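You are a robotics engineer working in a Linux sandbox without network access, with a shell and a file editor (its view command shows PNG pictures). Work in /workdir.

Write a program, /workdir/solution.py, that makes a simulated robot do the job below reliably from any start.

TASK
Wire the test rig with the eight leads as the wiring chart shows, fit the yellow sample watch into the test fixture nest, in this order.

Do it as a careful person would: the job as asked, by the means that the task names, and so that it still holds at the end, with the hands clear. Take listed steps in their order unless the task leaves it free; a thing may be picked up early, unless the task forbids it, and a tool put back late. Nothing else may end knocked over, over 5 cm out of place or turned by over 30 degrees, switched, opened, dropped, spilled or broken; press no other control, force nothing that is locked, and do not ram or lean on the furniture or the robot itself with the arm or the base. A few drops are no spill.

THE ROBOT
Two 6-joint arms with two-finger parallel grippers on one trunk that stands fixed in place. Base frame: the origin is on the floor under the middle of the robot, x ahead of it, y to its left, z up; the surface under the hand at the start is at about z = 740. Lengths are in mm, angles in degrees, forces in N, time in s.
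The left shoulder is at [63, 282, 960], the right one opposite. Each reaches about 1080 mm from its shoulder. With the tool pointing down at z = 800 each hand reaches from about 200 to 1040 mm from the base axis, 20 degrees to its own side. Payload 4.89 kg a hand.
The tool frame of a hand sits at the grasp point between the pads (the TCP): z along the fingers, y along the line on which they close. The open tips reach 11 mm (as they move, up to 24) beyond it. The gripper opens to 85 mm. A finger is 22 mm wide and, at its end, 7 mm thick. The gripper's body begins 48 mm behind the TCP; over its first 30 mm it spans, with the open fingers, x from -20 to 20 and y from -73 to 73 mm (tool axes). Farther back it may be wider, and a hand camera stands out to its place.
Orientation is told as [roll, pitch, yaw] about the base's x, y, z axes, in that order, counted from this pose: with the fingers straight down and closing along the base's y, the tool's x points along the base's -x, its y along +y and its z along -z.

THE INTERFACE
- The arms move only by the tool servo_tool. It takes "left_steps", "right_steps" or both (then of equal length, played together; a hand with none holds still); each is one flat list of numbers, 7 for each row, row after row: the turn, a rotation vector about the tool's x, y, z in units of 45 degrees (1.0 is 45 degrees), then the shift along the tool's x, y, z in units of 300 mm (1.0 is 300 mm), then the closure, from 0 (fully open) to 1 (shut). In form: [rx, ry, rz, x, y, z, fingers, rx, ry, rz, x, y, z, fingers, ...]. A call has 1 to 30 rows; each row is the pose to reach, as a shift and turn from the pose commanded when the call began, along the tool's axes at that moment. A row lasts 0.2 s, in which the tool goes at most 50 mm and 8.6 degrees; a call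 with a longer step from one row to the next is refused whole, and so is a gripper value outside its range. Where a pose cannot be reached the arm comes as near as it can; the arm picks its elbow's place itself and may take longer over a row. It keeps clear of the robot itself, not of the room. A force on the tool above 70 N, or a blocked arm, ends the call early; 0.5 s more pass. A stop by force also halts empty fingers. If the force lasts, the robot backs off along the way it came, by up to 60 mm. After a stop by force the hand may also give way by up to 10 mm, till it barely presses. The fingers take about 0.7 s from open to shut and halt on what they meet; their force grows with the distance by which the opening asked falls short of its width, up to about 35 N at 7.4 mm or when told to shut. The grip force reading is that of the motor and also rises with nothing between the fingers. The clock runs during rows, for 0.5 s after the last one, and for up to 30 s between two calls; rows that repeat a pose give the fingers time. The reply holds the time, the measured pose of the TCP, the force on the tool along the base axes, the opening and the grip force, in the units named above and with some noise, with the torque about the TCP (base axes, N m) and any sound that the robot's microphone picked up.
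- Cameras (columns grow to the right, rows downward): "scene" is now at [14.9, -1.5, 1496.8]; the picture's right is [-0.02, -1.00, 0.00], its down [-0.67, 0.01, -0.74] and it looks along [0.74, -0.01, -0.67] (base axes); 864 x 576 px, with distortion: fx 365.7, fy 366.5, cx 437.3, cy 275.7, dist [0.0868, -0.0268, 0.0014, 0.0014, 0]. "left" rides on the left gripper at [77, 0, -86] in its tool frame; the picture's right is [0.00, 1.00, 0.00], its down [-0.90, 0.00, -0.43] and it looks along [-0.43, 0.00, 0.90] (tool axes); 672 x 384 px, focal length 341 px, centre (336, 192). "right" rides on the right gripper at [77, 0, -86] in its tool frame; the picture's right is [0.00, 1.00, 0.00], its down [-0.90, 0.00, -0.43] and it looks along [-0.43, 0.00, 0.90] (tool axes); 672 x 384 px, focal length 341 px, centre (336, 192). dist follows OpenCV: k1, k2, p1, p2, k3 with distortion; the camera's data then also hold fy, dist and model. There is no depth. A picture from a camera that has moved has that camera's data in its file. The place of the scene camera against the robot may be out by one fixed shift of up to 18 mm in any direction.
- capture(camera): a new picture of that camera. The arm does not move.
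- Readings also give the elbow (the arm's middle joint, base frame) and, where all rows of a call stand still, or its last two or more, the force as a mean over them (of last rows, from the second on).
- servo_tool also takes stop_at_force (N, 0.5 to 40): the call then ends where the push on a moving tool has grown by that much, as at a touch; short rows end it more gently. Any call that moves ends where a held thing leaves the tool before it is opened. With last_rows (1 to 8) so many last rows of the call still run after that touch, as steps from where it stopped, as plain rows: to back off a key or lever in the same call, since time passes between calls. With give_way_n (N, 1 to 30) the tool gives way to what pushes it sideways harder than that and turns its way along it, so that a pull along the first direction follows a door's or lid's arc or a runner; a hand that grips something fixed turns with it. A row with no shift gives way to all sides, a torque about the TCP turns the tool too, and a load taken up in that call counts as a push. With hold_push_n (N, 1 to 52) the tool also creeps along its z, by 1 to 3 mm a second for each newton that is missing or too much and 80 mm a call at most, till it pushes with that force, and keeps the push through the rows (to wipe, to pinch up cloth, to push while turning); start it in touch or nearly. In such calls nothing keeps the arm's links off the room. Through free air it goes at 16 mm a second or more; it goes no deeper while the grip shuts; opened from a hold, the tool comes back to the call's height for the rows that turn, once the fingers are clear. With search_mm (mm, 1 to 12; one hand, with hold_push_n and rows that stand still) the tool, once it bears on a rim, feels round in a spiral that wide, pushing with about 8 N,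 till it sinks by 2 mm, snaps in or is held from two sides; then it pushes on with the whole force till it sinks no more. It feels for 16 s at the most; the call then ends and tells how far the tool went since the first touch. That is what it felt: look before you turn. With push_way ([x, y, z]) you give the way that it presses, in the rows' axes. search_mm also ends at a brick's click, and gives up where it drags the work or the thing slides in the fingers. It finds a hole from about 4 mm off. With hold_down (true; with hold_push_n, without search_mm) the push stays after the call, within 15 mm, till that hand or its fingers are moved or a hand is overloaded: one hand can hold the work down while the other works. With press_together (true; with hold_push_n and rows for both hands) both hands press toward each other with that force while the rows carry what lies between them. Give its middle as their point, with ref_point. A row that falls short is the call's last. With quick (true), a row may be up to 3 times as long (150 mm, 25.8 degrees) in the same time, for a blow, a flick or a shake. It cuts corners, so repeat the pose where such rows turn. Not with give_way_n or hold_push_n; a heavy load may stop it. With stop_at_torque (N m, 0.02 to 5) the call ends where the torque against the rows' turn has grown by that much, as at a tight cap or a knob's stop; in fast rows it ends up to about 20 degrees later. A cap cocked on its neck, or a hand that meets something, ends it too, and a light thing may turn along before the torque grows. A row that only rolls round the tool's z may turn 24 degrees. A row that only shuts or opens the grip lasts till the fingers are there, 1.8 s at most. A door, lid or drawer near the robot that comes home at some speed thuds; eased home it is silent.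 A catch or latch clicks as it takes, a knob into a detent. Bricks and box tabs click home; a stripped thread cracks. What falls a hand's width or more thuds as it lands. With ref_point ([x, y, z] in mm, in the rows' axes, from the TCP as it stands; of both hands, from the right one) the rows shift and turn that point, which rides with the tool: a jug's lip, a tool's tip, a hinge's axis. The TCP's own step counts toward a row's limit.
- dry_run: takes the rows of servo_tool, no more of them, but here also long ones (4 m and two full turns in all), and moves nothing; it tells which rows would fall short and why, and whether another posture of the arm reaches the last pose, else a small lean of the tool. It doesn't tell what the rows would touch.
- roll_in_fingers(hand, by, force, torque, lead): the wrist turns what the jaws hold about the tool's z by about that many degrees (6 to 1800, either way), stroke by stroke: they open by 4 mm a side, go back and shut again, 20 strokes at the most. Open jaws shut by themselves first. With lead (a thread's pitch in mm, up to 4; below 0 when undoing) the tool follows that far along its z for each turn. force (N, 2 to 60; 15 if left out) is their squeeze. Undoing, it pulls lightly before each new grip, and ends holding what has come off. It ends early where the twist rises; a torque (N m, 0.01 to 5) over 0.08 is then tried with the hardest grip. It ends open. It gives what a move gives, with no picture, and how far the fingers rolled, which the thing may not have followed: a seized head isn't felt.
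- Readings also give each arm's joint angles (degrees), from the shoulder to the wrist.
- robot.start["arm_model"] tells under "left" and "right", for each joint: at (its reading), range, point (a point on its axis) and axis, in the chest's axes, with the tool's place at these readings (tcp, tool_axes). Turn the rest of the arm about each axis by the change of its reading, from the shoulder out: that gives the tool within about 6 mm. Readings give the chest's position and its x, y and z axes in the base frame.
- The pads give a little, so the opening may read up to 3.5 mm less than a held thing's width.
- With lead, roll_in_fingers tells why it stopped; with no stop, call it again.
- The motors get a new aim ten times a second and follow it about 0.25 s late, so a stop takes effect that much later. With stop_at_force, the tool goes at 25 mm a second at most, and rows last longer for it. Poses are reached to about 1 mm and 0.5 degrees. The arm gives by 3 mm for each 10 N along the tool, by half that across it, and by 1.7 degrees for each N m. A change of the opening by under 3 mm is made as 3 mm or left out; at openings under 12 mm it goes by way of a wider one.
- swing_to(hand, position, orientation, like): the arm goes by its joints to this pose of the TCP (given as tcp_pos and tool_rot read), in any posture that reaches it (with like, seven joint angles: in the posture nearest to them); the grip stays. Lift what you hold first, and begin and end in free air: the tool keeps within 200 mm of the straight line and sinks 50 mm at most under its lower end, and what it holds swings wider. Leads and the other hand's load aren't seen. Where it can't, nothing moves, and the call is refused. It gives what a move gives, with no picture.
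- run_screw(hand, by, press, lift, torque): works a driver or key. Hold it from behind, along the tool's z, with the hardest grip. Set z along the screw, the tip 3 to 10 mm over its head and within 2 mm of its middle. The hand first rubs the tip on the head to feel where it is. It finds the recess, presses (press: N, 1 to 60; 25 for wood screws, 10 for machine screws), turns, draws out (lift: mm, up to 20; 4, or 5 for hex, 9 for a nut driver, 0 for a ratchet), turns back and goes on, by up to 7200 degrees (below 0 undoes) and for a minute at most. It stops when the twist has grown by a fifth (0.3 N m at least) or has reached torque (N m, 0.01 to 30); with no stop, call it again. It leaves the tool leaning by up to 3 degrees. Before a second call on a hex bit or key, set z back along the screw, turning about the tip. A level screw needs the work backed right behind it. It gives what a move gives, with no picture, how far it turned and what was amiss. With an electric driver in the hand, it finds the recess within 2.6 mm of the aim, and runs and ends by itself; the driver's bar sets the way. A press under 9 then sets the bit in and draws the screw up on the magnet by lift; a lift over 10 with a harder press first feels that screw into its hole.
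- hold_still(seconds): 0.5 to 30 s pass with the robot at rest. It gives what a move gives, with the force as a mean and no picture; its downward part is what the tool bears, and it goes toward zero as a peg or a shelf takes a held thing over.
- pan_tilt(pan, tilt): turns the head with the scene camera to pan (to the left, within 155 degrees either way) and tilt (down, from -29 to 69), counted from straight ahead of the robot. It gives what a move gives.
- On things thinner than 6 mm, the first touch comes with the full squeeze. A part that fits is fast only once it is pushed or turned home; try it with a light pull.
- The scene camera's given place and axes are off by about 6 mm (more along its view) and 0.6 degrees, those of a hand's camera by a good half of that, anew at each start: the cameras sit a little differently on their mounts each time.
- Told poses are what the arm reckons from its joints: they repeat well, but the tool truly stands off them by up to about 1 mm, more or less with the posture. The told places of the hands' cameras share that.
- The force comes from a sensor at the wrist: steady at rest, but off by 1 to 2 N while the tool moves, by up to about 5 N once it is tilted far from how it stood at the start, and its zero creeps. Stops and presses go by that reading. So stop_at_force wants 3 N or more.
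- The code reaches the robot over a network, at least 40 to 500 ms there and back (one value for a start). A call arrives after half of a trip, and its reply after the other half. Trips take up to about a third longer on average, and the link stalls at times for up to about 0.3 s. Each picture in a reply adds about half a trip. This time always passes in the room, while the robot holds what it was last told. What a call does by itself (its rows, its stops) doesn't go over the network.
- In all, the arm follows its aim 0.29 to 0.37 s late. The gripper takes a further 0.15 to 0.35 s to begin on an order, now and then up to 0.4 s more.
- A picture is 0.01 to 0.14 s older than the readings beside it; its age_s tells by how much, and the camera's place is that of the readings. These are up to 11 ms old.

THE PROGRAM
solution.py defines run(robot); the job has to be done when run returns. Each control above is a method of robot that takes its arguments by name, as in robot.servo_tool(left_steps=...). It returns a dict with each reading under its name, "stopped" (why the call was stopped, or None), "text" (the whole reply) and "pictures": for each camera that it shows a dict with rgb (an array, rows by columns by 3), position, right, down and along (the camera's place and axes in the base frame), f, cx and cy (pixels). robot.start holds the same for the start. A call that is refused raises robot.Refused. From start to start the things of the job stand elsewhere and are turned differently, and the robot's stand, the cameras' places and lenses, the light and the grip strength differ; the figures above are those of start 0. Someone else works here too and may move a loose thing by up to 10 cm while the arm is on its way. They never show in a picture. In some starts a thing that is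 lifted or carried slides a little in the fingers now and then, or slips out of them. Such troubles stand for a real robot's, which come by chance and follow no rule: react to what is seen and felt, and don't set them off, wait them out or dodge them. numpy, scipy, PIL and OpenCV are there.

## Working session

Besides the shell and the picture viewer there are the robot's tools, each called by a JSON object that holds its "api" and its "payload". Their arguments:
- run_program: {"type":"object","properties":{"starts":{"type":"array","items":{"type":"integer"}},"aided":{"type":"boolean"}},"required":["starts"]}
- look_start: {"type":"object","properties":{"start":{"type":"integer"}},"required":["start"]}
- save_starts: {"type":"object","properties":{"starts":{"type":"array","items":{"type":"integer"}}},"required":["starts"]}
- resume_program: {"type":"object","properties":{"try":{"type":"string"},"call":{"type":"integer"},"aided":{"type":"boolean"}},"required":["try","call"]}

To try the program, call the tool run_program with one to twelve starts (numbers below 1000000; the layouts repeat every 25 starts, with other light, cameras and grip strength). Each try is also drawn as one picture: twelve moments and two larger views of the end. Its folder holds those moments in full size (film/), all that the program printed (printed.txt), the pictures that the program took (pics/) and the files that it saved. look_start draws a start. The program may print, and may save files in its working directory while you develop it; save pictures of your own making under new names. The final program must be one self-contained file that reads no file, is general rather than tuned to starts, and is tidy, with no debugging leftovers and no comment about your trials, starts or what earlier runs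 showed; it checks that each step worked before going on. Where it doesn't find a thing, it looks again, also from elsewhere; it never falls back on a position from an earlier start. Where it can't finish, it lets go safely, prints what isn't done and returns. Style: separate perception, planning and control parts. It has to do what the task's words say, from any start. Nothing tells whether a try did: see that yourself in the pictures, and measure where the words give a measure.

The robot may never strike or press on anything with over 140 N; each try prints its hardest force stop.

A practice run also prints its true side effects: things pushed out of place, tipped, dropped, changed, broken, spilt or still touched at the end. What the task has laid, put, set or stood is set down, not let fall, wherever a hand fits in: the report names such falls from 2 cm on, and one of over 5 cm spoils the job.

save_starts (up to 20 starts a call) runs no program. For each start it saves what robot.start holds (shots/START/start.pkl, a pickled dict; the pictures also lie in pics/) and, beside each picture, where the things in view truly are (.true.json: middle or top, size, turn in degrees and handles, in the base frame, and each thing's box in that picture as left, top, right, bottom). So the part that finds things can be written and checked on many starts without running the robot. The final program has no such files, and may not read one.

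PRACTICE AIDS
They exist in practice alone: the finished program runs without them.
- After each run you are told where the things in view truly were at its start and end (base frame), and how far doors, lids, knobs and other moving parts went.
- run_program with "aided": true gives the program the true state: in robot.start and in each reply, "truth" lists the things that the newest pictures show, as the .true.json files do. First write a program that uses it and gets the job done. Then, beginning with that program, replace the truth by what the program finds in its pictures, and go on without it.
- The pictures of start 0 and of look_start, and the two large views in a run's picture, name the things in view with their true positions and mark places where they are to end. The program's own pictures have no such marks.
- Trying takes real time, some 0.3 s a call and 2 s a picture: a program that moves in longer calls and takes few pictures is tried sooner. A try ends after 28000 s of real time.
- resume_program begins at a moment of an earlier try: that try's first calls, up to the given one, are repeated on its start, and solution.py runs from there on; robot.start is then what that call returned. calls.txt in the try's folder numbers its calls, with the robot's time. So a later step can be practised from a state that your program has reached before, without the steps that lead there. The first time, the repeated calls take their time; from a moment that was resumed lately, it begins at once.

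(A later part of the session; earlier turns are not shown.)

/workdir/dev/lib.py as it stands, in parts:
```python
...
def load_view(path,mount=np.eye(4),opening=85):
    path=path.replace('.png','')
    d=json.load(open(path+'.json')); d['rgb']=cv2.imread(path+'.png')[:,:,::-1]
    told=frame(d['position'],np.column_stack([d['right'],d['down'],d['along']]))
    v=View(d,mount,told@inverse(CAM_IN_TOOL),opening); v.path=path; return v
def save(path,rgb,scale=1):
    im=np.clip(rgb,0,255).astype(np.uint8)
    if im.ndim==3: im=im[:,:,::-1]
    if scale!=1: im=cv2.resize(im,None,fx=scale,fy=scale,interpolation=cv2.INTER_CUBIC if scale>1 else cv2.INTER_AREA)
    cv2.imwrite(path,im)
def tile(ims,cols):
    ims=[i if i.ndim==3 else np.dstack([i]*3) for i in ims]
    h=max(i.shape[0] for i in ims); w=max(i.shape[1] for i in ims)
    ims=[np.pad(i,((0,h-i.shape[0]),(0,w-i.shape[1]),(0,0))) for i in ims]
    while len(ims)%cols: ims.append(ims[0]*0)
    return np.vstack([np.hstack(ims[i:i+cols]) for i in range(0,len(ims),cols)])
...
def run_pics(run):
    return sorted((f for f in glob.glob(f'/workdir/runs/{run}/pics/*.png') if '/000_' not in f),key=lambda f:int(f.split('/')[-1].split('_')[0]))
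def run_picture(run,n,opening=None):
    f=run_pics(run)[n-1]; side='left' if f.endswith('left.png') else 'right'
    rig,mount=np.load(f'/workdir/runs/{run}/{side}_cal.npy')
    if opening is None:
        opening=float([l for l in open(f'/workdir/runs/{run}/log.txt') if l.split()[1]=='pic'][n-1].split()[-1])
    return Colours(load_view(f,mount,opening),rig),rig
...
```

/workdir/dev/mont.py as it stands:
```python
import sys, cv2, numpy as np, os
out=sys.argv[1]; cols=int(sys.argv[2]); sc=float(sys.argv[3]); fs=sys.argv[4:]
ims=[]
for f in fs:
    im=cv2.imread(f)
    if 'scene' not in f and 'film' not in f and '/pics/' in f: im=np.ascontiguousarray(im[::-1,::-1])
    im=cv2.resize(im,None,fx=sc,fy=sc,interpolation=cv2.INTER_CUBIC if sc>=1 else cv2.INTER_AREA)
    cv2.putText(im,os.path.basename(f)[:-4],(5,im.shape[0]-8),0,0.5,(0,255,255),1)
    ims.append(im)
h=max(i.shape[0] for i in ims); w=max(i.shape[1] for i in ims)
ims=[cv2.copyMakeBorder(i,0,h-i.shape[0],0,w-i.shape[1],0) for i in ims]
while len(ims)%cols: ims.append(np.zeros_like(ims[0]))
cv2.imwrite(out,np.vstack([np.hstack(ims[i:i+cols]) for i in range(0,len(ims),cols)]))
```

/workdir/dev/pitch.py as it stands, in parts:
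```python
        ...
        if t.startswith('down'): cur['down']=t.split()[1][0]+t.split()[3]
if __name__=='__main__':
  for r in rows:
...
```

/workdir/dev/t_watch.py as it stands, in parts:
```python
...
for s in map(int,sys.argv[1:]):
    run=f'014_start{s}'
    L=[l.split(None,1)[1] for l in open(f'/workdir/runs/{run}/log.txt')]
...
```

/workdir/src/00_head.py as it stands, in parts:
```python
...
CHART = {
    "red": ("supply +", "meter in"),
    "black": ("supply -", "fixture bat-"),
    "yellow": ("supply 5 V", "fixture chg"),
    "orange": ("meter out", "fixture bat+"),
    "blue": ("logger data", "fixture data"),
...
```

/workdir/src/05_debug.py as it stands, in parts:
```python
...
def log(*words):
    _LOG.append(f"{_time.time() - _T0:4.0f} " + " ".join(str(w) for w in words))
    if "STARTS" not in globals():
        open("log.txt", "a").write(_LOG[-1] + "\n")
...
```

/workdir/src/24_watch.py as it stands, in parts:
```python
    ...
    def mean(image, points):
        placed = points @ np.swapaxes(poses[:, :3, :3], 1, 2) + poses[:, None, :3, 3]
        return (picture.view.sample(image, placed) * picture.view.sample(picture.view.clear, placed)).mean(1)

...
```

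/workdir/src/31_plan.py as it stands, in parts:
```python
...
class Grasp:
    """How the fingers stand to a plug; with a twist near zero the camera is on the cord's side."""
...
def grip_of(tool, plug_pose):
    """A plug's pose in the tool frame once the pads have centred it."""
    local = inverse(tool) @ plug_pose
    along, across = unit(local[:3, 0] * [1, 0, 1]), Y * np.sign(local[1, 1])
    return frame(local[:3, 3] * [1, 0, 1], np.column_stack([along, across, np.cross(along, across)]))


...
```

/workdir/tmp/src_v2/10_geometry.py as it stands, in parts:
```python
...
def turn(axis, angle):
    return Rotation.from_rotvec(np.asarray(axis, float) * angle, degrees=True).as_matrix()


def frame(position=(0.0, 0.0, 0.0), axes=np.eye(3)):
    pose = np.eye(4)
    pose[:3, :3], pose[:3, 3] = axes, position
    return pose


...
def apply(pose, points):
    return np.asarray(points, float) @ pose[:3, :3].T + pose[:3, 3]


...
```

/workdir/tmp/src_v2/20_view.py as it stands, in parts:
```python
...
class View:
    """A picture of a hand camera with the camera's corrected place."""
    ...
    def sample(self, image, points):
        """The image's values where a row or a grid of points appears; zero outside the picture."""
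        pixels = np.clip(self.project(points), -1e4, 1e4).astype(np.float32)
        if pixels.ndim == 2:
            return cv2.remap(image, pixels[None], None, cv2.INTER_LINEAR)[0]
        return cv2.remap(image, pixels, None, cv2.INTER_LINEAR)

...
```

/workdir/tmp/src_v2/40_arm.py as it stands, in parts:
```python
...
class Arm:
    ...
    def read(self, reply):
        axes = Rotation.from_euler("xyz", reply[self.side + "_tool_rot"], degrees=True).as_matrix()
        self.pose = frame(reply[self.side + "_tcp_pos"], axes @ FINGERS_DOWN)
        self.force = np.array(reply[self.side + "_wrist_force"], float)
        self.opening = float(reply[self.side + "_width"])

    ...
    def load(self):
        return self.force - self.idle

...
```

{"api": "resume_program", "payload": {"try": "014_start33", "call": 416, "aided": true}}

```text
start 33: the program ran to its end; ended at 1091 s after 19 calls; force stops 0; side effects: ts blue lead b is still touched; picture: runs/015_start33/film.png
truly, at the start (base frame, mm): red lead middle [848.0, 228.0, 743.0]; red plug middle [749.0, 237.0, 747.0], turned -77.0 degrees; red plug middle [759.0, 194.0, 747.0], turned -77.0 degrees; black lead middle [852.0, 28.0, 744.0]; black plug middle [770.0, 78.0, 747.0], turned -108.0 degrees; black plug middle [757.0, 36.0, 747.0], turned -108.0 degrees; yellow lead middle [766.0, 269.0, 743.0]; yellow plug middle [679.0, 277.0, 747.0], turned -116.0 degrees; yellow plug middle [660.0, 238.0, 747.0], turned -116.0 degrees; orange lead middle [800.0, 138.0, 743.0]; orange plug middle [694.0, 163.0, 747.0], turned -92.0 degrees; orange plug middle [693.0, 119.0, 747.0], turned -92.0 degrees; blue lead middle [784.0, -273.0, 743.0]; blue plug middle [683.0, -229.0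, 747.0], turned -102.0 degrees; blue plug middle [673.0, -272.0, 747.0], turned -102.0 degrees; white lead middle [770.0, -5.0, 743.0]
truly, at the end (base frame, mm): red lead middle [792.0, 305.0, 752.0]; black lead middle [811.0, 198.0, 752.0]; black plug middle [886.0, 69.0, 770.0], turned 89.0 degrees; black plug middle [886.0, 330.0, 770.0], turned 91.0 degrees; yellow lead middle [809.0, 153.0, 758.0]; yellow plug middle [885.0, 27.0, 770.0], turned 89.0 degrees; orange lead middle [782.0, 138.0, 754.0]; orange plug middle [886.0, 111.0, 770.0], turned 90.0 degrees; orange plug middle [886.0, 179.0, 770.0], turned 90.0 degrees; blue lead middle [764.0, -104.0, 748.0]; blue plug middle [756.0, -275.0, 747.0], turned -10.0 degrees; blue plug middle [881.0, -15.0, 768.0], turned 89.0 degrees; white lead middle [770.0, -5.0, 743.0]; white plug middle [659.0, -15.0, 747.0], turned -74.0 degrees; white plug middle [672.0, -57.0, 747.0], turned -74.0 degrees; green lead middle [807.0, -247.0, 745.0]
socket [900.3 -14.9 770.1] 0.05085987556451613
start [862.0, -14.0, 769.0] 90.0 96 [759.0, 779.0] tcp [855.6 -14.7 787.5] [0. 0. 0.]
before [870.0, -15.0, 767.0] 90.0 96 [757.0, 777.0] tcp [864.2 -15.1 785.1] [0. 0. 0.]
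7.5 9.0 [-4.8 -2.3  0.6] 
   [879.0, -15.0, 768.0] 89.0 96 [758.0, 777.0] tcp [872.6 -14.7 786.1] [-4.8 -2.3  0.6]
3.0 7.2 [-15.4  -3.7   3.1] 
   [880.0, -15.0, 768.0] 89.0 96 [758.0, 778.0] tcp [874.4 -14.9 786.1] [-15.4  -3.7   3.1]
0.0 6.8 [-22.7  -5.4   4.2] 
   [881.0, -15.0, 768.0] 89.0 96 [758.0, 778.0] tcp [874.8 -14.8 786.3] [-22.7  -5.4   4.2]
-2.0 6.2 [-27.7  -6.7   4.5] 
   [881.0, -15.0, 768.0] 89.0 95 [758.0, 778.0] tcp [875.4 -14.8 786.4] [-27.7  -6.7   4.5]
-4.0 5.1 [-28.4  -7.    3.7] 
   [881.0, -15.0, 768.0] 89.0 95 [758.0, 778.0] tcp [876.5 -14.7 786.2] [-28.4  -7.    3.7]
```

```bash
cd /workdir && ls runs/015_start33/pics | grep png | tail -12; python3 - <<'E'
exec(open('/workdir/dev/lib.py').read())
ims=[]
def crop(f): return cv2.resize(cv2.imread(f)[40:230,266:406,::-1],None,fx=2.2,fy=2.2,interpolation=cv2.INTER_CUBIC)
R=run_pics('014_start33')
L=[l.split(None,1)[1] for l in open('/workdir/runs/014_start33/log.txt')]
n=0;hs=[]
for l in L:
    if l.startswith('pic'): n+=1
    if l.startswith('held'): hs.append(n)
print(hs)
sel=hs[10:16]
for k in (0,1):
    for n in sel: ims.append(crop(R[n-1+k]))
save('/workdir/tmp/m.png',tile(ims,6))
E
```

```text
466_right.png
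467_right.png
469_left.png
473_right.png
474_left.png
476_right.png
478_right.png
480_right.png
482_right.png
484_right.png
485_left.png
[27, 37, 45, 49, 56, 66, 74, 78, 99, 109, 116, 120, 127, 137, 145, 149, 157]
```

View /workdir/tmp/m.png

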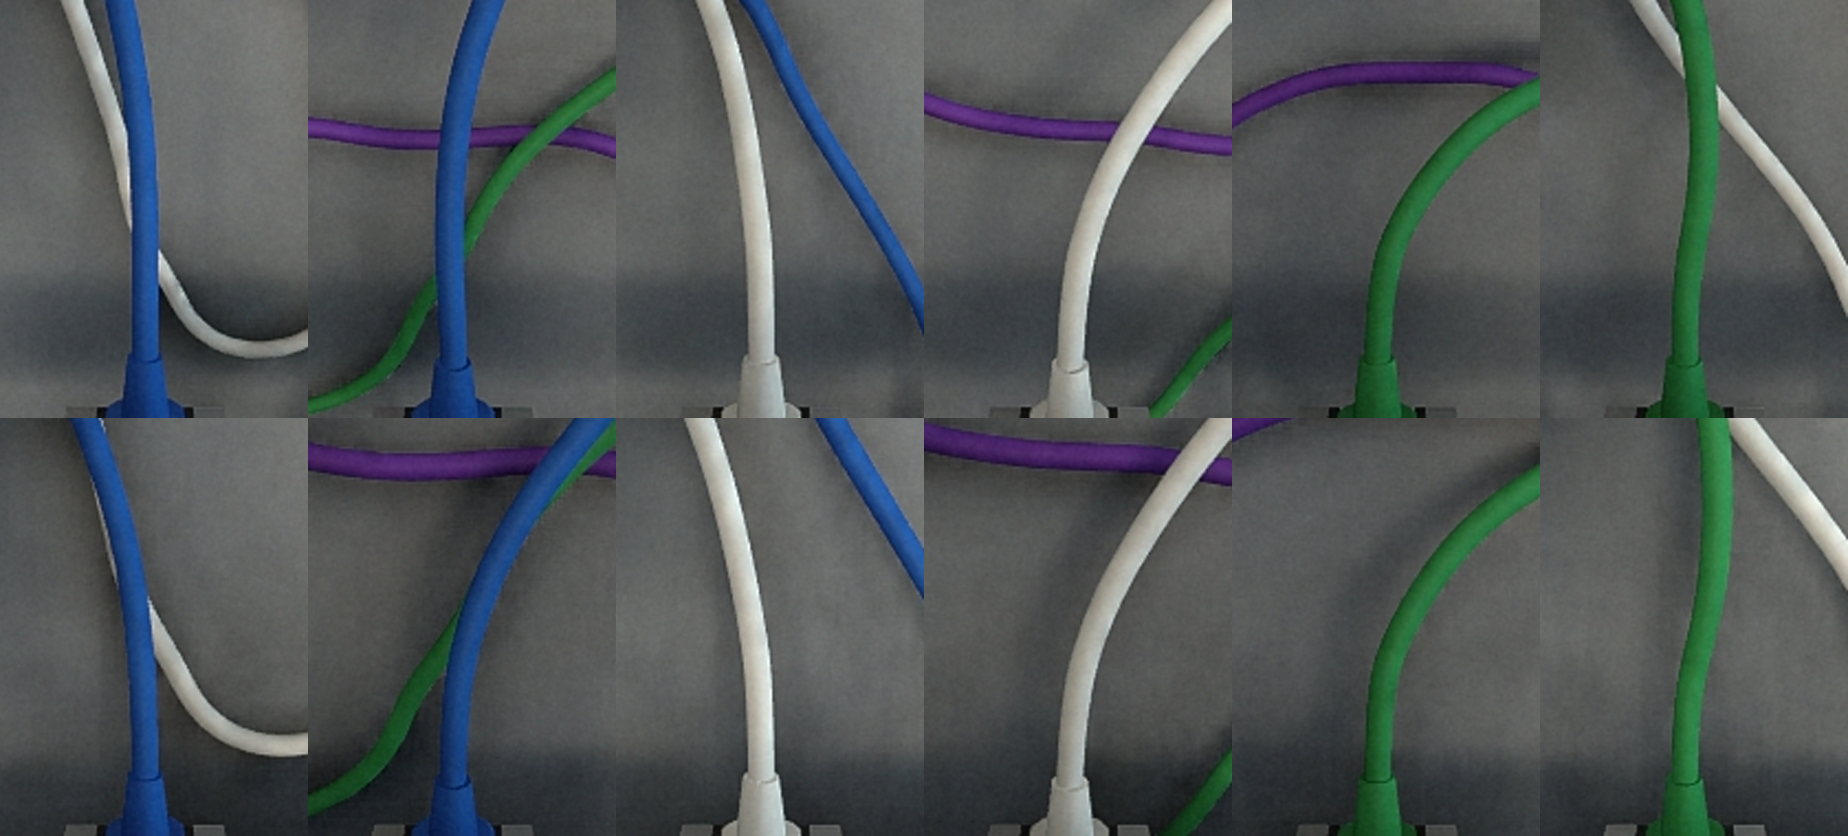

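```bash
cd /workdir && python3 - <<'E'
exec(open('/workdir/dev/lib.py').read())
ims=[]
def crop(f): return cv2.resize(cv2.imread(f)[190:320,306:366,::-1],None,fx=4,fy=4,interpolation=cv2.INTER_CUBIC)
R=run_pics('014_start33')
sel=[116, 120, 127, 137, 145, 149]
for k in (0,1):
    for n in sel: ims.append(crop(R[n-1+k]))
save('/workdir/tmp/m.png',tile(ims,6))
E
python3 dev/mont.py tmp/m2.png 2 1 runs/015_start33/pics/469_left.png runs/015_start33/pics/485_left.png
```

```text
(no output)
```

View /workdir/tmp/m.png

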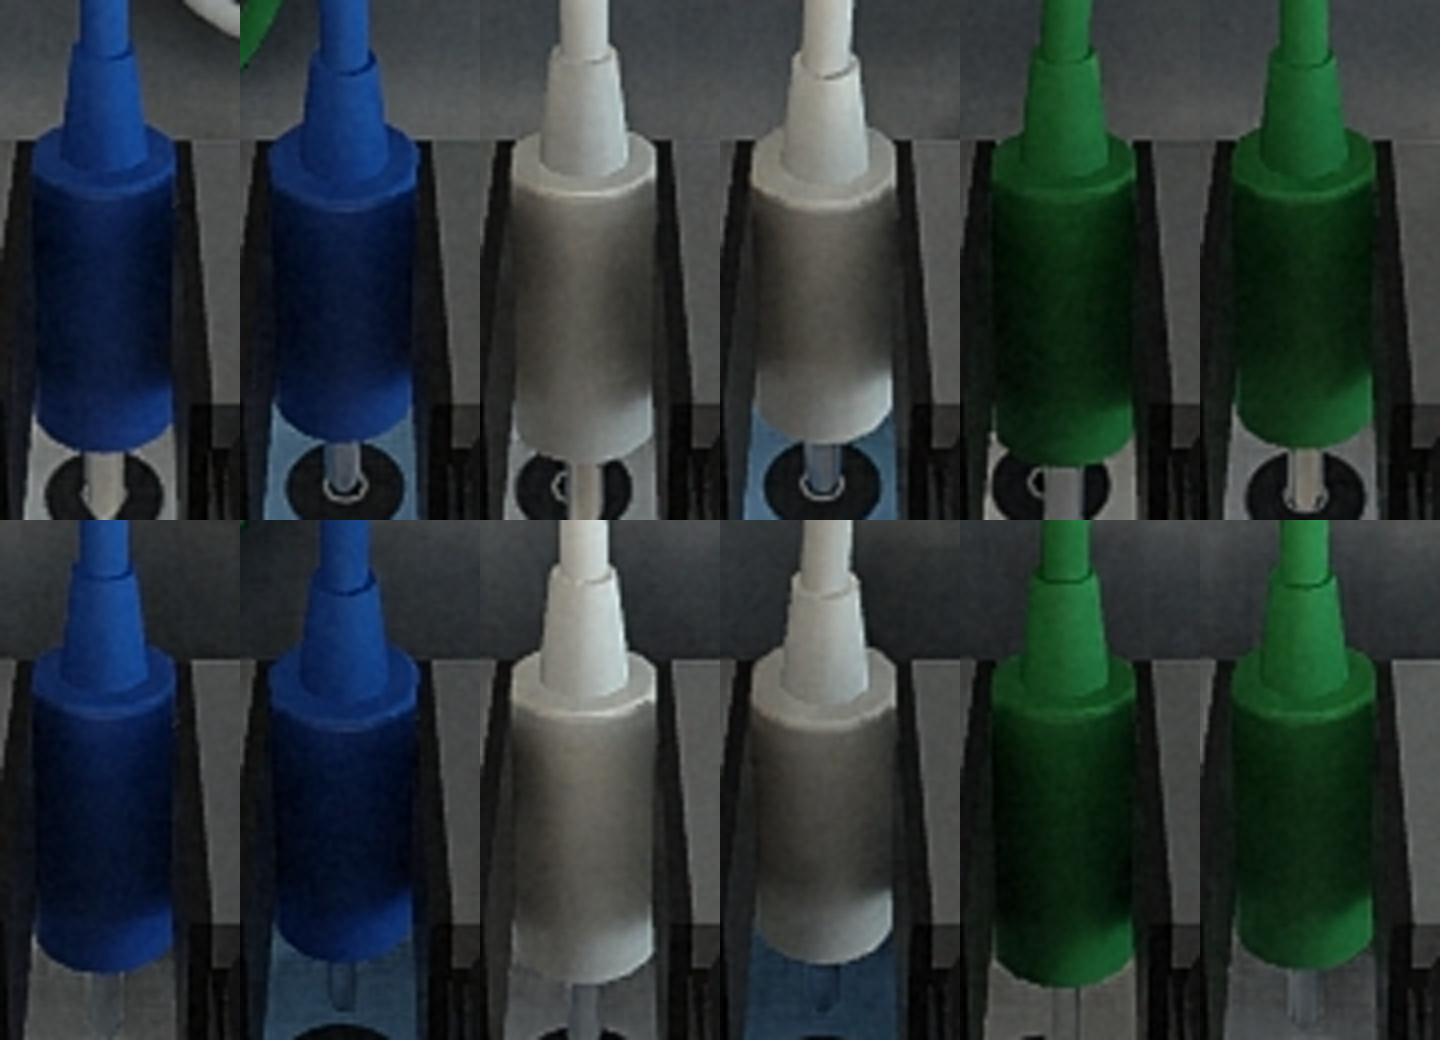

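View /workdir/tmp/m2.png

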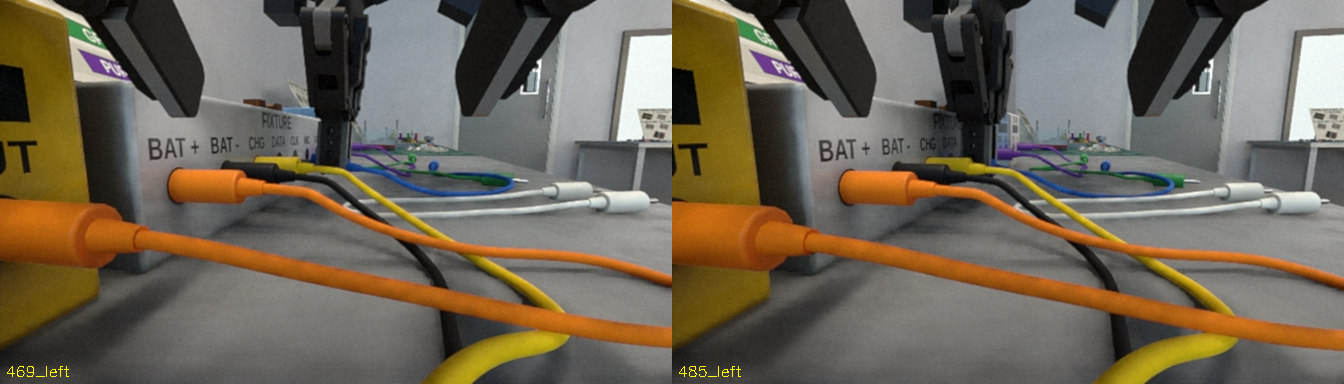

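```bash
cd /workdir && cat > dev/held_data.py <<'E'
exec(open('/workdir/dev/lib.py').read())
import re
out=[]
for s in range(25,37):
    run=f'014_start{s}'; R=run_pics(run)
    n=0; g=None; fit=None
    for l in open(f'/workdir/runs/{run}/log.txt'):
        t=l.split(None,1)[1].strip()
        if t.startswith('pic'): n+=1
        if t.startswith('PLUG'): col=t.split()[1]; cur=None
        if t.startswith('REWORK'): g=None; cur=None
        if t.startswith('grasp Grasp'): g=dict(re.findall(r'(\w+)=([-\w.]+)',t))
        if t.startswith('fit'): w=t.split(); fit=(float(w[w.index('height')+1]),float(w[w.index('pitch')+1]))
        if t.startswith('held') and g:
            p=np.array(t.split('[')[1].split(']')[0].split(),float); slip=float(t.split('[')[2].split()[0])
            flat=fit[0]<1.8 and abs(fit[1])<4.0
            plug=frame(axes=turn(Y,0 if flat else -fit[1]))
            tool=Grasp(float(g['twist']),float(g['lean']),float(g['along'])).tool(plug)
            grip=grip_of(tool,plug); grip[:3,3]=p
            side='left' if R[n-1].endswith('left.png') else 'right'
            mount=np.load(f'/workdir/runs/{run}/{side}_cal.npy')[1]
            cur=dict(s=s,n=n,col=col,side=side,grip=grip,slip=slip,views=[load_view(R[k],mount,14) for k in (n-1,n)],pokes=[],push=[])
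            for v in cur['views']: v.rgb=v.rgb.astype(np.uint8); v.clear=None
            out.append(cur)
        if t.startswith('poke') and cur: cur['pokes'].append(t[5:].split(' load')[0].replace(' depth','')); cur['off']=float(t.split('off')[1].strip(' []').split()[1])+float(t.split(',')[1].split(')')[0])
        if t.startswith('push') and cur: cur['push'].append(t.split()[3])
for c in out: c['views']=[v.__dict__ for v in c['views']]
pickle.dump([c for c in out if c['pokes']],open('/workdir/tmp/held.pkl','wb')); print(len(out))
E
python3 dev/held_data.py
cat > dev/t_held.py <<'E'
exec(open('/workdir/dev/lib.py').read())
D=pickle.load(open('/workdir/tmp/held.pkl','rb'))
def mk(d):
    v=View.__new__(View); v.__dict__=dict(d); v.rgb=v.rgb.astype(np.float32); return v
def arc(x,r,angles):
    a=np.radians(angles); return np.column_stack([np.full(len(a),x),r*np.sin(a),r*np.cos(a)])
RIMS=[arc(14,7,np.arange(-50,51,10)),arc(-14,7,np.arange(-50,51,10)),arc(-14,7,[-140,-135,-130,-125,-120,120,125,130,135,140]),arc(-24,2.6,np.arange(-60,61,20))]
def profiles(v,grip,slips):
    slope=cv2.Sobel(np.log(cv2.GaussianBlur(v.rgb,(0,0),0.6)+20),cv2.CV_32F,0,1,scale=.125)
    return [v.sample(slope,apply(v.tool@grip,r+slips[:,None,None]*X)).mean(1) for r in RIMS]
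if __name__=='__main__':
    slips=np.arange(-4,4.01,0.1)
    rows=[]
    for col in CHART:
        ims=[]
        C=[c for c in D if c['col']==col]
        for k in (0,1):
            im=np.array([np.concatenate([np.vstack([np.mean(p,1)[:,None],[[9]]])[:,0] for p in profiles(mk(c['views'][k]),c['grip'],slips)]) for c in C])
            ims.append(np.repeat(np.clip(128+im*700,0,255),4,0))
        rows.append(np.vstack([np.hstack(ims),np.full((3,ims[0].shape[1]*2),255)]))
    save('/workdir/tmp/m.png',cv2.resize(np.vstack(rows),None,fx=2,fy=1,interpolation=0))
E
python3 dev/t_held.py
```

```text
193
```

View /workdir/tmp/m.png

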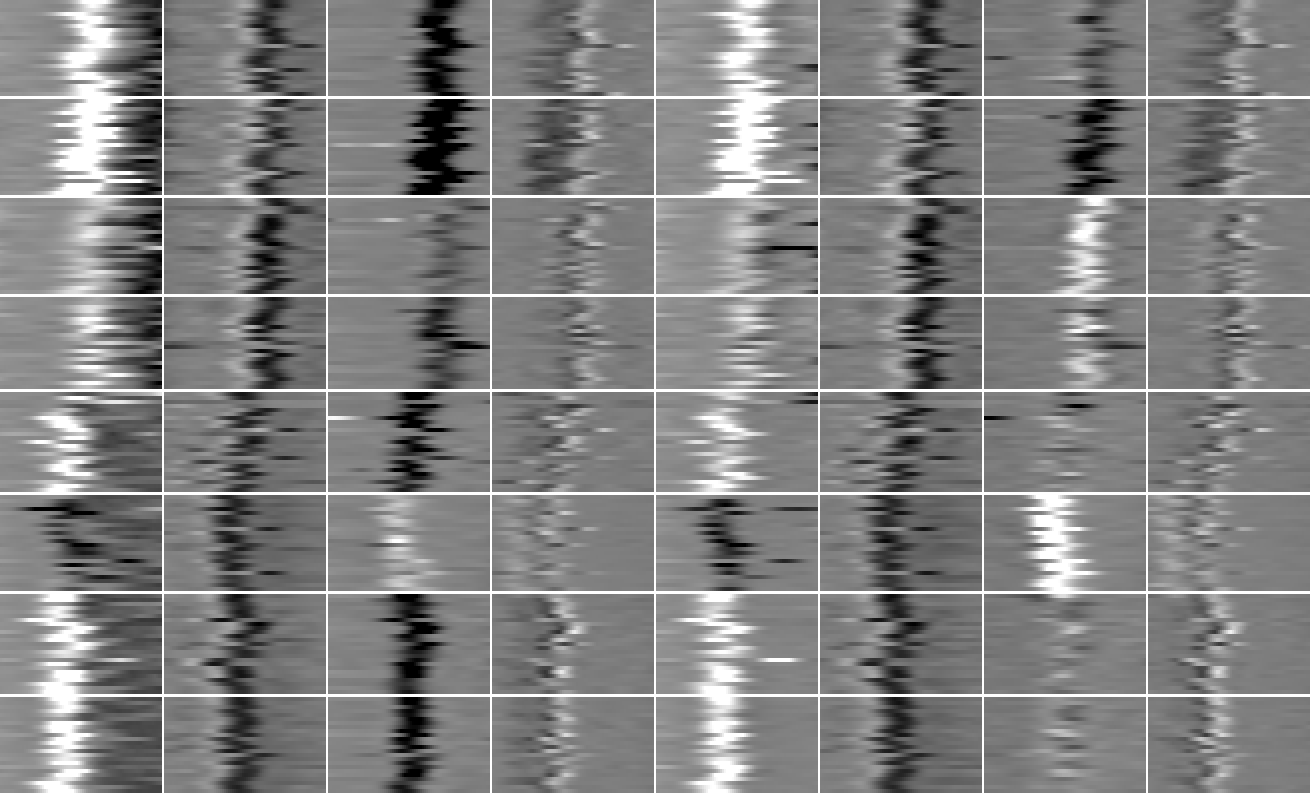

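```bash
cd /workdir && cat > dev/t_held2.py <<'E'
__name__='x'
exec(open('/workdir/dev/t_held.py').read())
def held2(views,grip):
    slips,pitches=np.arange(-12,12.01,0.1),np.arange(-20,20.1,0.5)
    turns=np.array([turn(Y,-p) for p in pitches])
    score=0; parts=[]
    for r in RIMS[:3]:
        e=0
        for v in views:
            slope=cv2.Sobel(np.log(cv2.GaussianBlur(v.rgb,(0,0),0.6)+20),cv2.CV_32F,0,1,scale=.125)
            pts=(r@np.swapaxes(turns,1,2))[:,None]+slips[:,None,None]*X
            m=v.sample(slope,apply(v.tool@grip,pts.reshape(-1,len(r),3))).mean(1)
            e=e+np.linalg.norm(m,axis=-1).reshape(len(pitches),-1)
        parts.append(e/len(views))
    score=np.prod([p+0.02 for p in parts],0)**(1/3)
    i,j=np.unravel_index(np.argmax(score),score.shape)
    return slips[j],pitches[i],score.max(),[p[i,j] for p in parts]
res=[]
for c in D:
    V=[mk(v) for v in c['views']]
    a=held2(V[:1],c['grip']); b=held2(V[1:],c['grip']); ab=held2(V,c['grip'])
    res.append((a[1],b[1],ab[1],c['off'],b[0]-c['slip'],b[2]))
    c['p']=b[1]
    if abs(a[1]-b[1])>2.5 or abs(b[1]-1)>3 or len(c['pokes'])>1 or len(c['push'])>1: print(c['s'],c['n'],c['col'],'old',c['slip'],'|',*[f'{x[0]:.1f} {x[1]:.1f} {x[2]:.2f} |' for x in (a,b,ab)],np.round(b[3],2),round(c['off'],1),len(c['pokes']),c['push'])
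res=np.array(res)
for col in CHART:
    m=np.array([c['col']==col for c in D]); print(col,np.percentile(res[m,1],[5,25,50,75,95]),'slipdiff',np.percentile(res[m,4],[25,50,75]),'score',np.percentile(res[m,5],[0,50]))
for s in range(25,37): print(s,[np.median([c['p'] for c in D if c['s']==s and c['side']==side] or [0]) for side in ('left','right')],end='; ')
print(np.corrcoef(res[:,:4].T))
E
python3 dev/t_held2.py | sed 's/np.float64//g'
```

```text
25 51 white old 0.1 | -0.0 3.5 0.16 | -1.3 -1.5 0.18 | -0.1 3.5 0.16 | [0.  0.2 0.4] -0.7 1 ['-1.2']
26 27 orange old 1.1 | 1.2 -1.5 0.20 | 0.9 -2.5 0.17 | 1.0 -2.0 0.18 | [0.1 0.2 0.2] -0.5 1 ['-0.7']
26 37 orange old 0.1 | 1.1 -2.0 0.25 | 0.8 -3.0 0.24 | 1.0 -2.5 0.24 | [0.3 0.2 0.2] -0.2 1 ['0.4']
26 51 yellow old 2.4 | 4.3 6.5 0.22 | 2.0 -2.5 0.22 | 2.1 -2.5 0.22 | [0.2 0.2 0.2] -0.6 1 ['-1.0']
26 55 yellow old 0.7 | 1.5 -4.0 0.24 | 1.4 -4.0 0.24 | 1.4 -4.0 0.24 | [0.2 0.2 0.2] 0.4 1 ['0.2']
26 63 black old 1.3 | 1.6 -5.0 0.33 | 1.6 -5.0 0.27 | 1.6 -5.0 0.30 | [0.4 0.2 0.3] -0.3 1 ['-0.0']
26 74 black old -0.2 | 0.7 -2.5 0.33 | 0.6 -3.0 0.27 | 0.6 -3.0 0.30 | [0.5 0.2 0.2] -0.4 1 ['0.2']
26 92 red old -0.4 | 0.4 -2.5 0.26 | 0.1 -2.5 0.25 | 0.2 -2.5 0.25 | [0.4 0.2 0.2] -0.2 1 ['-0.2']
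26 126 blue old 3.5 | 3.9 -6.5 0.26 | 4.8 -3.5 0.23 | 3.9 -6.5 0.24 | [0.3 0.1 0.3] 0.5 1 ['1.6', '-1.7']
27 54 orange old 0.2 | 2.1 4.0 0.24 | 0.6 -1.5 0.22 | 0.8 -1.5 0.22 | [0.1 0.3 0.2] -0.7 1 ['-0.1']
27 78 yellow old 0.4 | 2.6 5.0 0.25 | 0.7 -2.0 0.28 | 0.7 -2.0 0.26 | [0.3 0.2 0.3] 0.0 1 ['0.6']
27 88 yellow old 0.5 | 2.3 4.0 0.27 | 0.7 -2.0 0.30 | 0.8 -2.0 0.28 | [0.3 0.3 0.2] -0.1 1 ['0.6']
27 134 blue old 0.5 | 0.1 -3.5 0.25 | 0.2 -3.5 0.24 | 0.1 -3.5 0.25 | [0.3 0.2 0.2] -0.4 1 ['2.7', '-1.5']
27 144 blue old 0.2 | -0.5 -4.0 0.27 | -0.4 -3.0 0.23 | -0.5 -3.5 0.25 | [0.2 0.3 0.2] 0.2 1 ['0.1']
28 48 green old -0.1 | -0.2 -3.5 0.38 | -0.3 -3.0 0.28 | -0.2 -3.5 0.33 | [0.4 0.3 0.1] -0.1 1 ['0.6']
28 67 blue old -0.0 | -0.3 -3.0 0.32 | -0.4 -2.5 0.23 | -0.3 -2.5 0.27 | [0.3 0.2 0.1] 0.0 1 ['0.0']
28 74 white old -0.3 | 0.3 4.5 0.17 | -0.8 0.0 0.26 | -0.8 -0.5 0.20 | [0.1 0.2 0.5] 0.1 1 ['-1.0']
28 114 yellow old 0.6 | 2.5 3.5 0.30 | 1.0 -1.0 0.30 | 1.3 0.0 0.28 | [0.2 0.3 0.3] -0.1 1 ['-0.3']
29 37 blue old 1.3 | 0.7 -5.0 0.36 | 0.6 -5.0 0.26 | 0.7 -5.0 0.32 | [0.4 0.2 0.2] 0.5 1 ['-1.2']
29 110 white old 0.9 | 10.6 20.0 0.19 | -0.1 -4.0 0.29 | -0.1 -4.0 0.21 | [0.1 0.3 0.6] 0.4 1 ['0.4', '-1.4']
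30 37 red old 0.3 | 1.7 -4.5 0.38 | 1.7 -4.5 0.31 | 1.7 -4.5 0.35 | [0.4 0.2 0.2] 0.3 1 ['0.3']
30 55 black old 0.9 | 1.6 -2.5 0.42 | 1.6 -2.5 0.35 | 1.6 -2.5 0.39 | [0.6 0.2 0.3] -0.3 1 ['-0.2']
30 63 yellow old 0.0 | 2.7 6.5 0.25 | 0.6 -2.0 0.29 | 0.6 -2.0 0.27 | [0.2 0.2 0.3] -0.5 1 ['-0.0']
30 81 orange old 0.6 | 2.4 8.5 0.26 | 1.1 0.0 0.17 | 2.4 8.5 0.20 | [0.2 0.1 0.2] -0.3 1 ['-0.7']
30 91 orange old 0.3 | 2.4 6.5 0.23 | 0.8 0.5 0.21 | 0.6 -1.0 0.20 | [0.1 0.3 0.2] -0.1 1 ['-0.1']
30 129 blue old 7.6 | 4.3 -19.5 0.27 | 4.6 -18.0 0.28 | 4.5 -18.5 0.29 | [0.3 0.3 0.2] -0.1 1 ['4.1', '2.5', '-0.9']
30 158 blue old -0.7 | -0.9 -5.0 0.32 | -1.0 -5.0 0.25 | -0.9 -5.0 0.29 | [0.3 0.3 0.2] 0.7 1 ['-0.4']
31 37 orange old 0.4 | 2.9 -3.0 0.21 | 1.6 -7.5 0.16 | 2.6 -4.0 0.17 | [0.1 0.1 0.3] 0.0 1 ['4.6', '0.3', '-5.5']
31 90 black old -0.2 | 0.5 -2.5 0.34 | 0.5 -2.5 0.31 | 0.5 -2.5 0.33 | [0.4 0.2 0.3] 0.0 1 ['0.5']
31 136 green old 1.0 | -0.0 0.5 0.25 | -0.1 1.0 0.19 | -0.0 0.5 0.22 | [0.3 0.2 0.1] -0.9 1 ['1.8', '-0.6']
31 154 yellow old -0.2 | 0.5 -2.5 0.21 | 0.4 -3.0 0.25 | 0.4 -3.0 0.23 | [0.2 0.2 0.3] -0.4 1 ['-0.0']
32 57 yellow old -0.1 | 2.6 5.5 0.28 | 0.8 -0.5 0.31 | 0.8 -0.5 0.28 | [0.2 0.3 0.3] -0.9 1 ['-0.2']
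32 73 orange old 1.0 | 3.5 6.5 0.24 | 1.4 -1.5 0.22 | 1.5 -1.5 0.23 | [0.1 0.3 0.2] -0.5 1 ['-0.7']
32 90 blue old 1.1 | 0.8 -4.0 0.25 | 0.7 -4.0 0.22 | 0.8 -4.0 0.23 | [0.3 0.2 0.1] 0.0 1 ['-0.7']
32 120 purple old 0.1 | 0.2 -3.0 0.23 | 0.1 -2.5 0.20 | 0.1 -3.0 0.22 | [0.2 0.2 0.1] 0.1 1 ['-0.1']
33 49 red old -0.2 | 2.2 0.0 0.28 | 0.9 -4.5 0.24 | 1.0 -4.5 0.25 | [0.2 0.2 0.2] 0.8 1 ['0.1']
33 56 yellow old 0.4 | 3.0 6.0 0.25 | 0.9 -1.5 0.27 | 0.9 -1.5 0.25 | [0.2 0.2 0.3] -0.2 1 ['-0.2']
33 66 yellow old 0.2 | 2.2 5.5 0.25 | 0.1 -1.5 0.28 | 0.3 -1.0 0.26 | [0.2 0.3 0.3] 0.2 1 ['-0.1']
33 78 orange old 0.4 | 1.9 3.0 0.24 | 0.8 -0.5 0.20 | 1.0 0.0 0.21 | [0.1 0.3 0.2] -0.3 1 ['-0.8']
33 116 blue old 0.4 | -0.6 3.5 0.25 | -0.7 3.5 0.23 | -0.7 3.5 0.24 | [0.3 0.2 0.1] -2.2 3 ['3.5', '0.7', '-3.3']
33 127 white old 1.6 | 1.2 8.5 0.25 | 1.1 8.0 0.30 | 1.1 8.0 0.28 | [0.2 0.2 0.5] -4.4 3 ['5.2', '1.1', '-0.6']
33 145 green old 1.7 | 1.0 7.5 0.27 | 0.9 8.0 0.24 | 1.0 8.0 0.27 | [0.4 0.2 0.1] -2.3 3 ['5.9', '3.9', '0.2']
33 149 green old -0.1 | 0.3 6.0 0.27 | -1.1 1.0 0.18 | 0.3 6.0 0.19 | [0.2 0.2 0.1] 0.3 1 ['3.7', '0.9', '-2.0']
34 37 red old -0.3 | 0.9 -2.0 0.37 | 0.6 -2.5 0.27 | 0.9 -2.0 0.32 | [0.5 0.2 0.1] -0.8 1 ['-0.5']
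34 45 white old 0.3 | 1.3 7.0 0.13 | -0.4 0.0 0.27 | -0.5 0.0 0.21 | [0.1 0.2 0.5] -0.5 1 ['-0.0']
34 55 white old 0.5 | 0.4 -3.5 0.18 | 0.2 -3.5 0.34 | 0.2 -3.5 0.27 | [0.2 0.3 0.5] 0.7 1 ['2.0', '-2.4']
34 112 black old -0.1 | 0.9 -3.0 0.44 | 0.9 -3.0 0.34 | 0.9 -3.0 0.40 | [0.6 0.2 0.2] 0.0 1 ['-0.0']
35 42 black old 0.1 | 0.5 -1.0 0.46 | 0.4 -1.5 0.40 | 0.5 -1.0 0.43 | [0.7 0.2 0.3] -0.5 1 ['0.6', '-1.0']
35 55 yellow old 0.4 | 2.7 4.5 0.27 | 0.9 -1.5 0.30 | 0.9 -1.5 0.28 | [0.3 0.3 0.3] -0.7 1 ['-0.8']
35 73 orange old 0.6 | 2.9 4.0 0.23 | 1.8 0.5 0.19 | 1.5 -1.0 0.19 | [0.1 0.3 0.2] -0.1 1 ['-0.6']
35 121 blue old -0.5 | -1.3 0.5 0.19 | -1.4 1.0 0.20 | -1.4 1.0 0.19 | [0.4 0.1 0.1] -0.8 1 ['3.2', '-0.9']
35 145 green old -0.1 | -0.4 1.0 0.27 | -0.6 1.5 0.23 | -0.5 1.5 0.25 | [0.4 0.2 0.1] -1.2 1 ['1.5', '-0.5']
36 37 green old -0.1 | -0.6 -2.0 0.31 | -0.6 -2.0 0.24 | -0.6 -2.0 0.28 | [0.4 0.2 0.1] 0.7 2 ['0.7']
36 95 red old 0.3 | 1.4 -4.0 0.37 | 1.4 -4.0 0.30 | 1.4 -4.0 0.34 | [0.4 0.2 0.2] -0.2 1 ['-0.3']
36 132 black old -0.4 | 0.3 -2.5 0.38 | 0.2 -3.0 0.33 | 0.2 -3.0 0.36 | [0.6 0.2 0.2] 0.1 1 ['-0.0']
36 140 yellow old -0.0 | 0.6 -2.0 0.26 | 0.4 -2.5 0.26 | 0.5 -2.5 0.26 | [0.2 0.2 0.3] 0.0 1 ['-0.1']
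36 150 yellow old -0.9 | 2.2 5.5 0.25 | -0.1 -3.0 0.26 | 0.1 -2.0 0.26 | [0.3 0.2 0.3] 0.1 1 ['0.7']
36 158 white old 0.2 | -1.1 -2.0 0.13 | -0.6 1.0 0.19 | -0.5 0.5 0.15 | [0.1 0.2 0.4] -0.3 1 ['-0.2']
red [-4.4 -2.  -1.5 -1.5 -0.6] slipdiff [0.8 0.9 1.2] score [0.2 0.3]
black [-3.  -2.1 -1.5 -1.5 -1. ] slipdiff [0.6 0.7 0.9] score [0.3 0.3]
yellow [-3.  -2.  -1.5 -1.4 -0.6] slipdiff [0.4 0.6 0.7] score [0.2 0.3]
orange [-3.  -1.8 -1.  -1.   0.5] slipdiff [0.4 0.6 0.8] score [0.2 0.2]
blue [-5. -3. -2. -1.  1.] slipdiff [-1.  -0.6 -0.4] score [0.2 0.2]
white [-3.2 -0.5  0.   0.   2.8] slipdiff [-1.  -0.7 -0.5] score [0.2 0.3]
green [-2.  -1.5 -1.5 -1.   1.4] slipdiff [-0.9 -0.6 -0.4] score [0.2 0.2]
purple [-2.  -2.  -1.5 -1.  -0.2] slipdiff [-0.7 -0.6 -0.5] score [0.2 0.2]
25 [(-1.5), (-1.0)]; 26 [(-2.75), (-1.25)]; 27 [(-1.5), (-1.75)]; 28 [(-1.0), (-2.0)]; 29 [(-1.25), (-1.25)]; 30 [(-2.0), (-1.5)]; 31 [(-1.75), (-1.0)]; 32 [(-1.5), (-1.75)]; 33 [(-1.5), (0.0)]; 34 [(-2.0), (-1.0)]; 35 [(-0.25), (0.75)]; 36 [(-2.25), (-1.75)]; [[ 1.   0.6  0.6 -0.3]
 [ 0.6  1.   0.9 -0.5]
 [ 0.6  0.9  1.  -0.5]
 [-0.3 -0.5 -0.5  1. ]]
```

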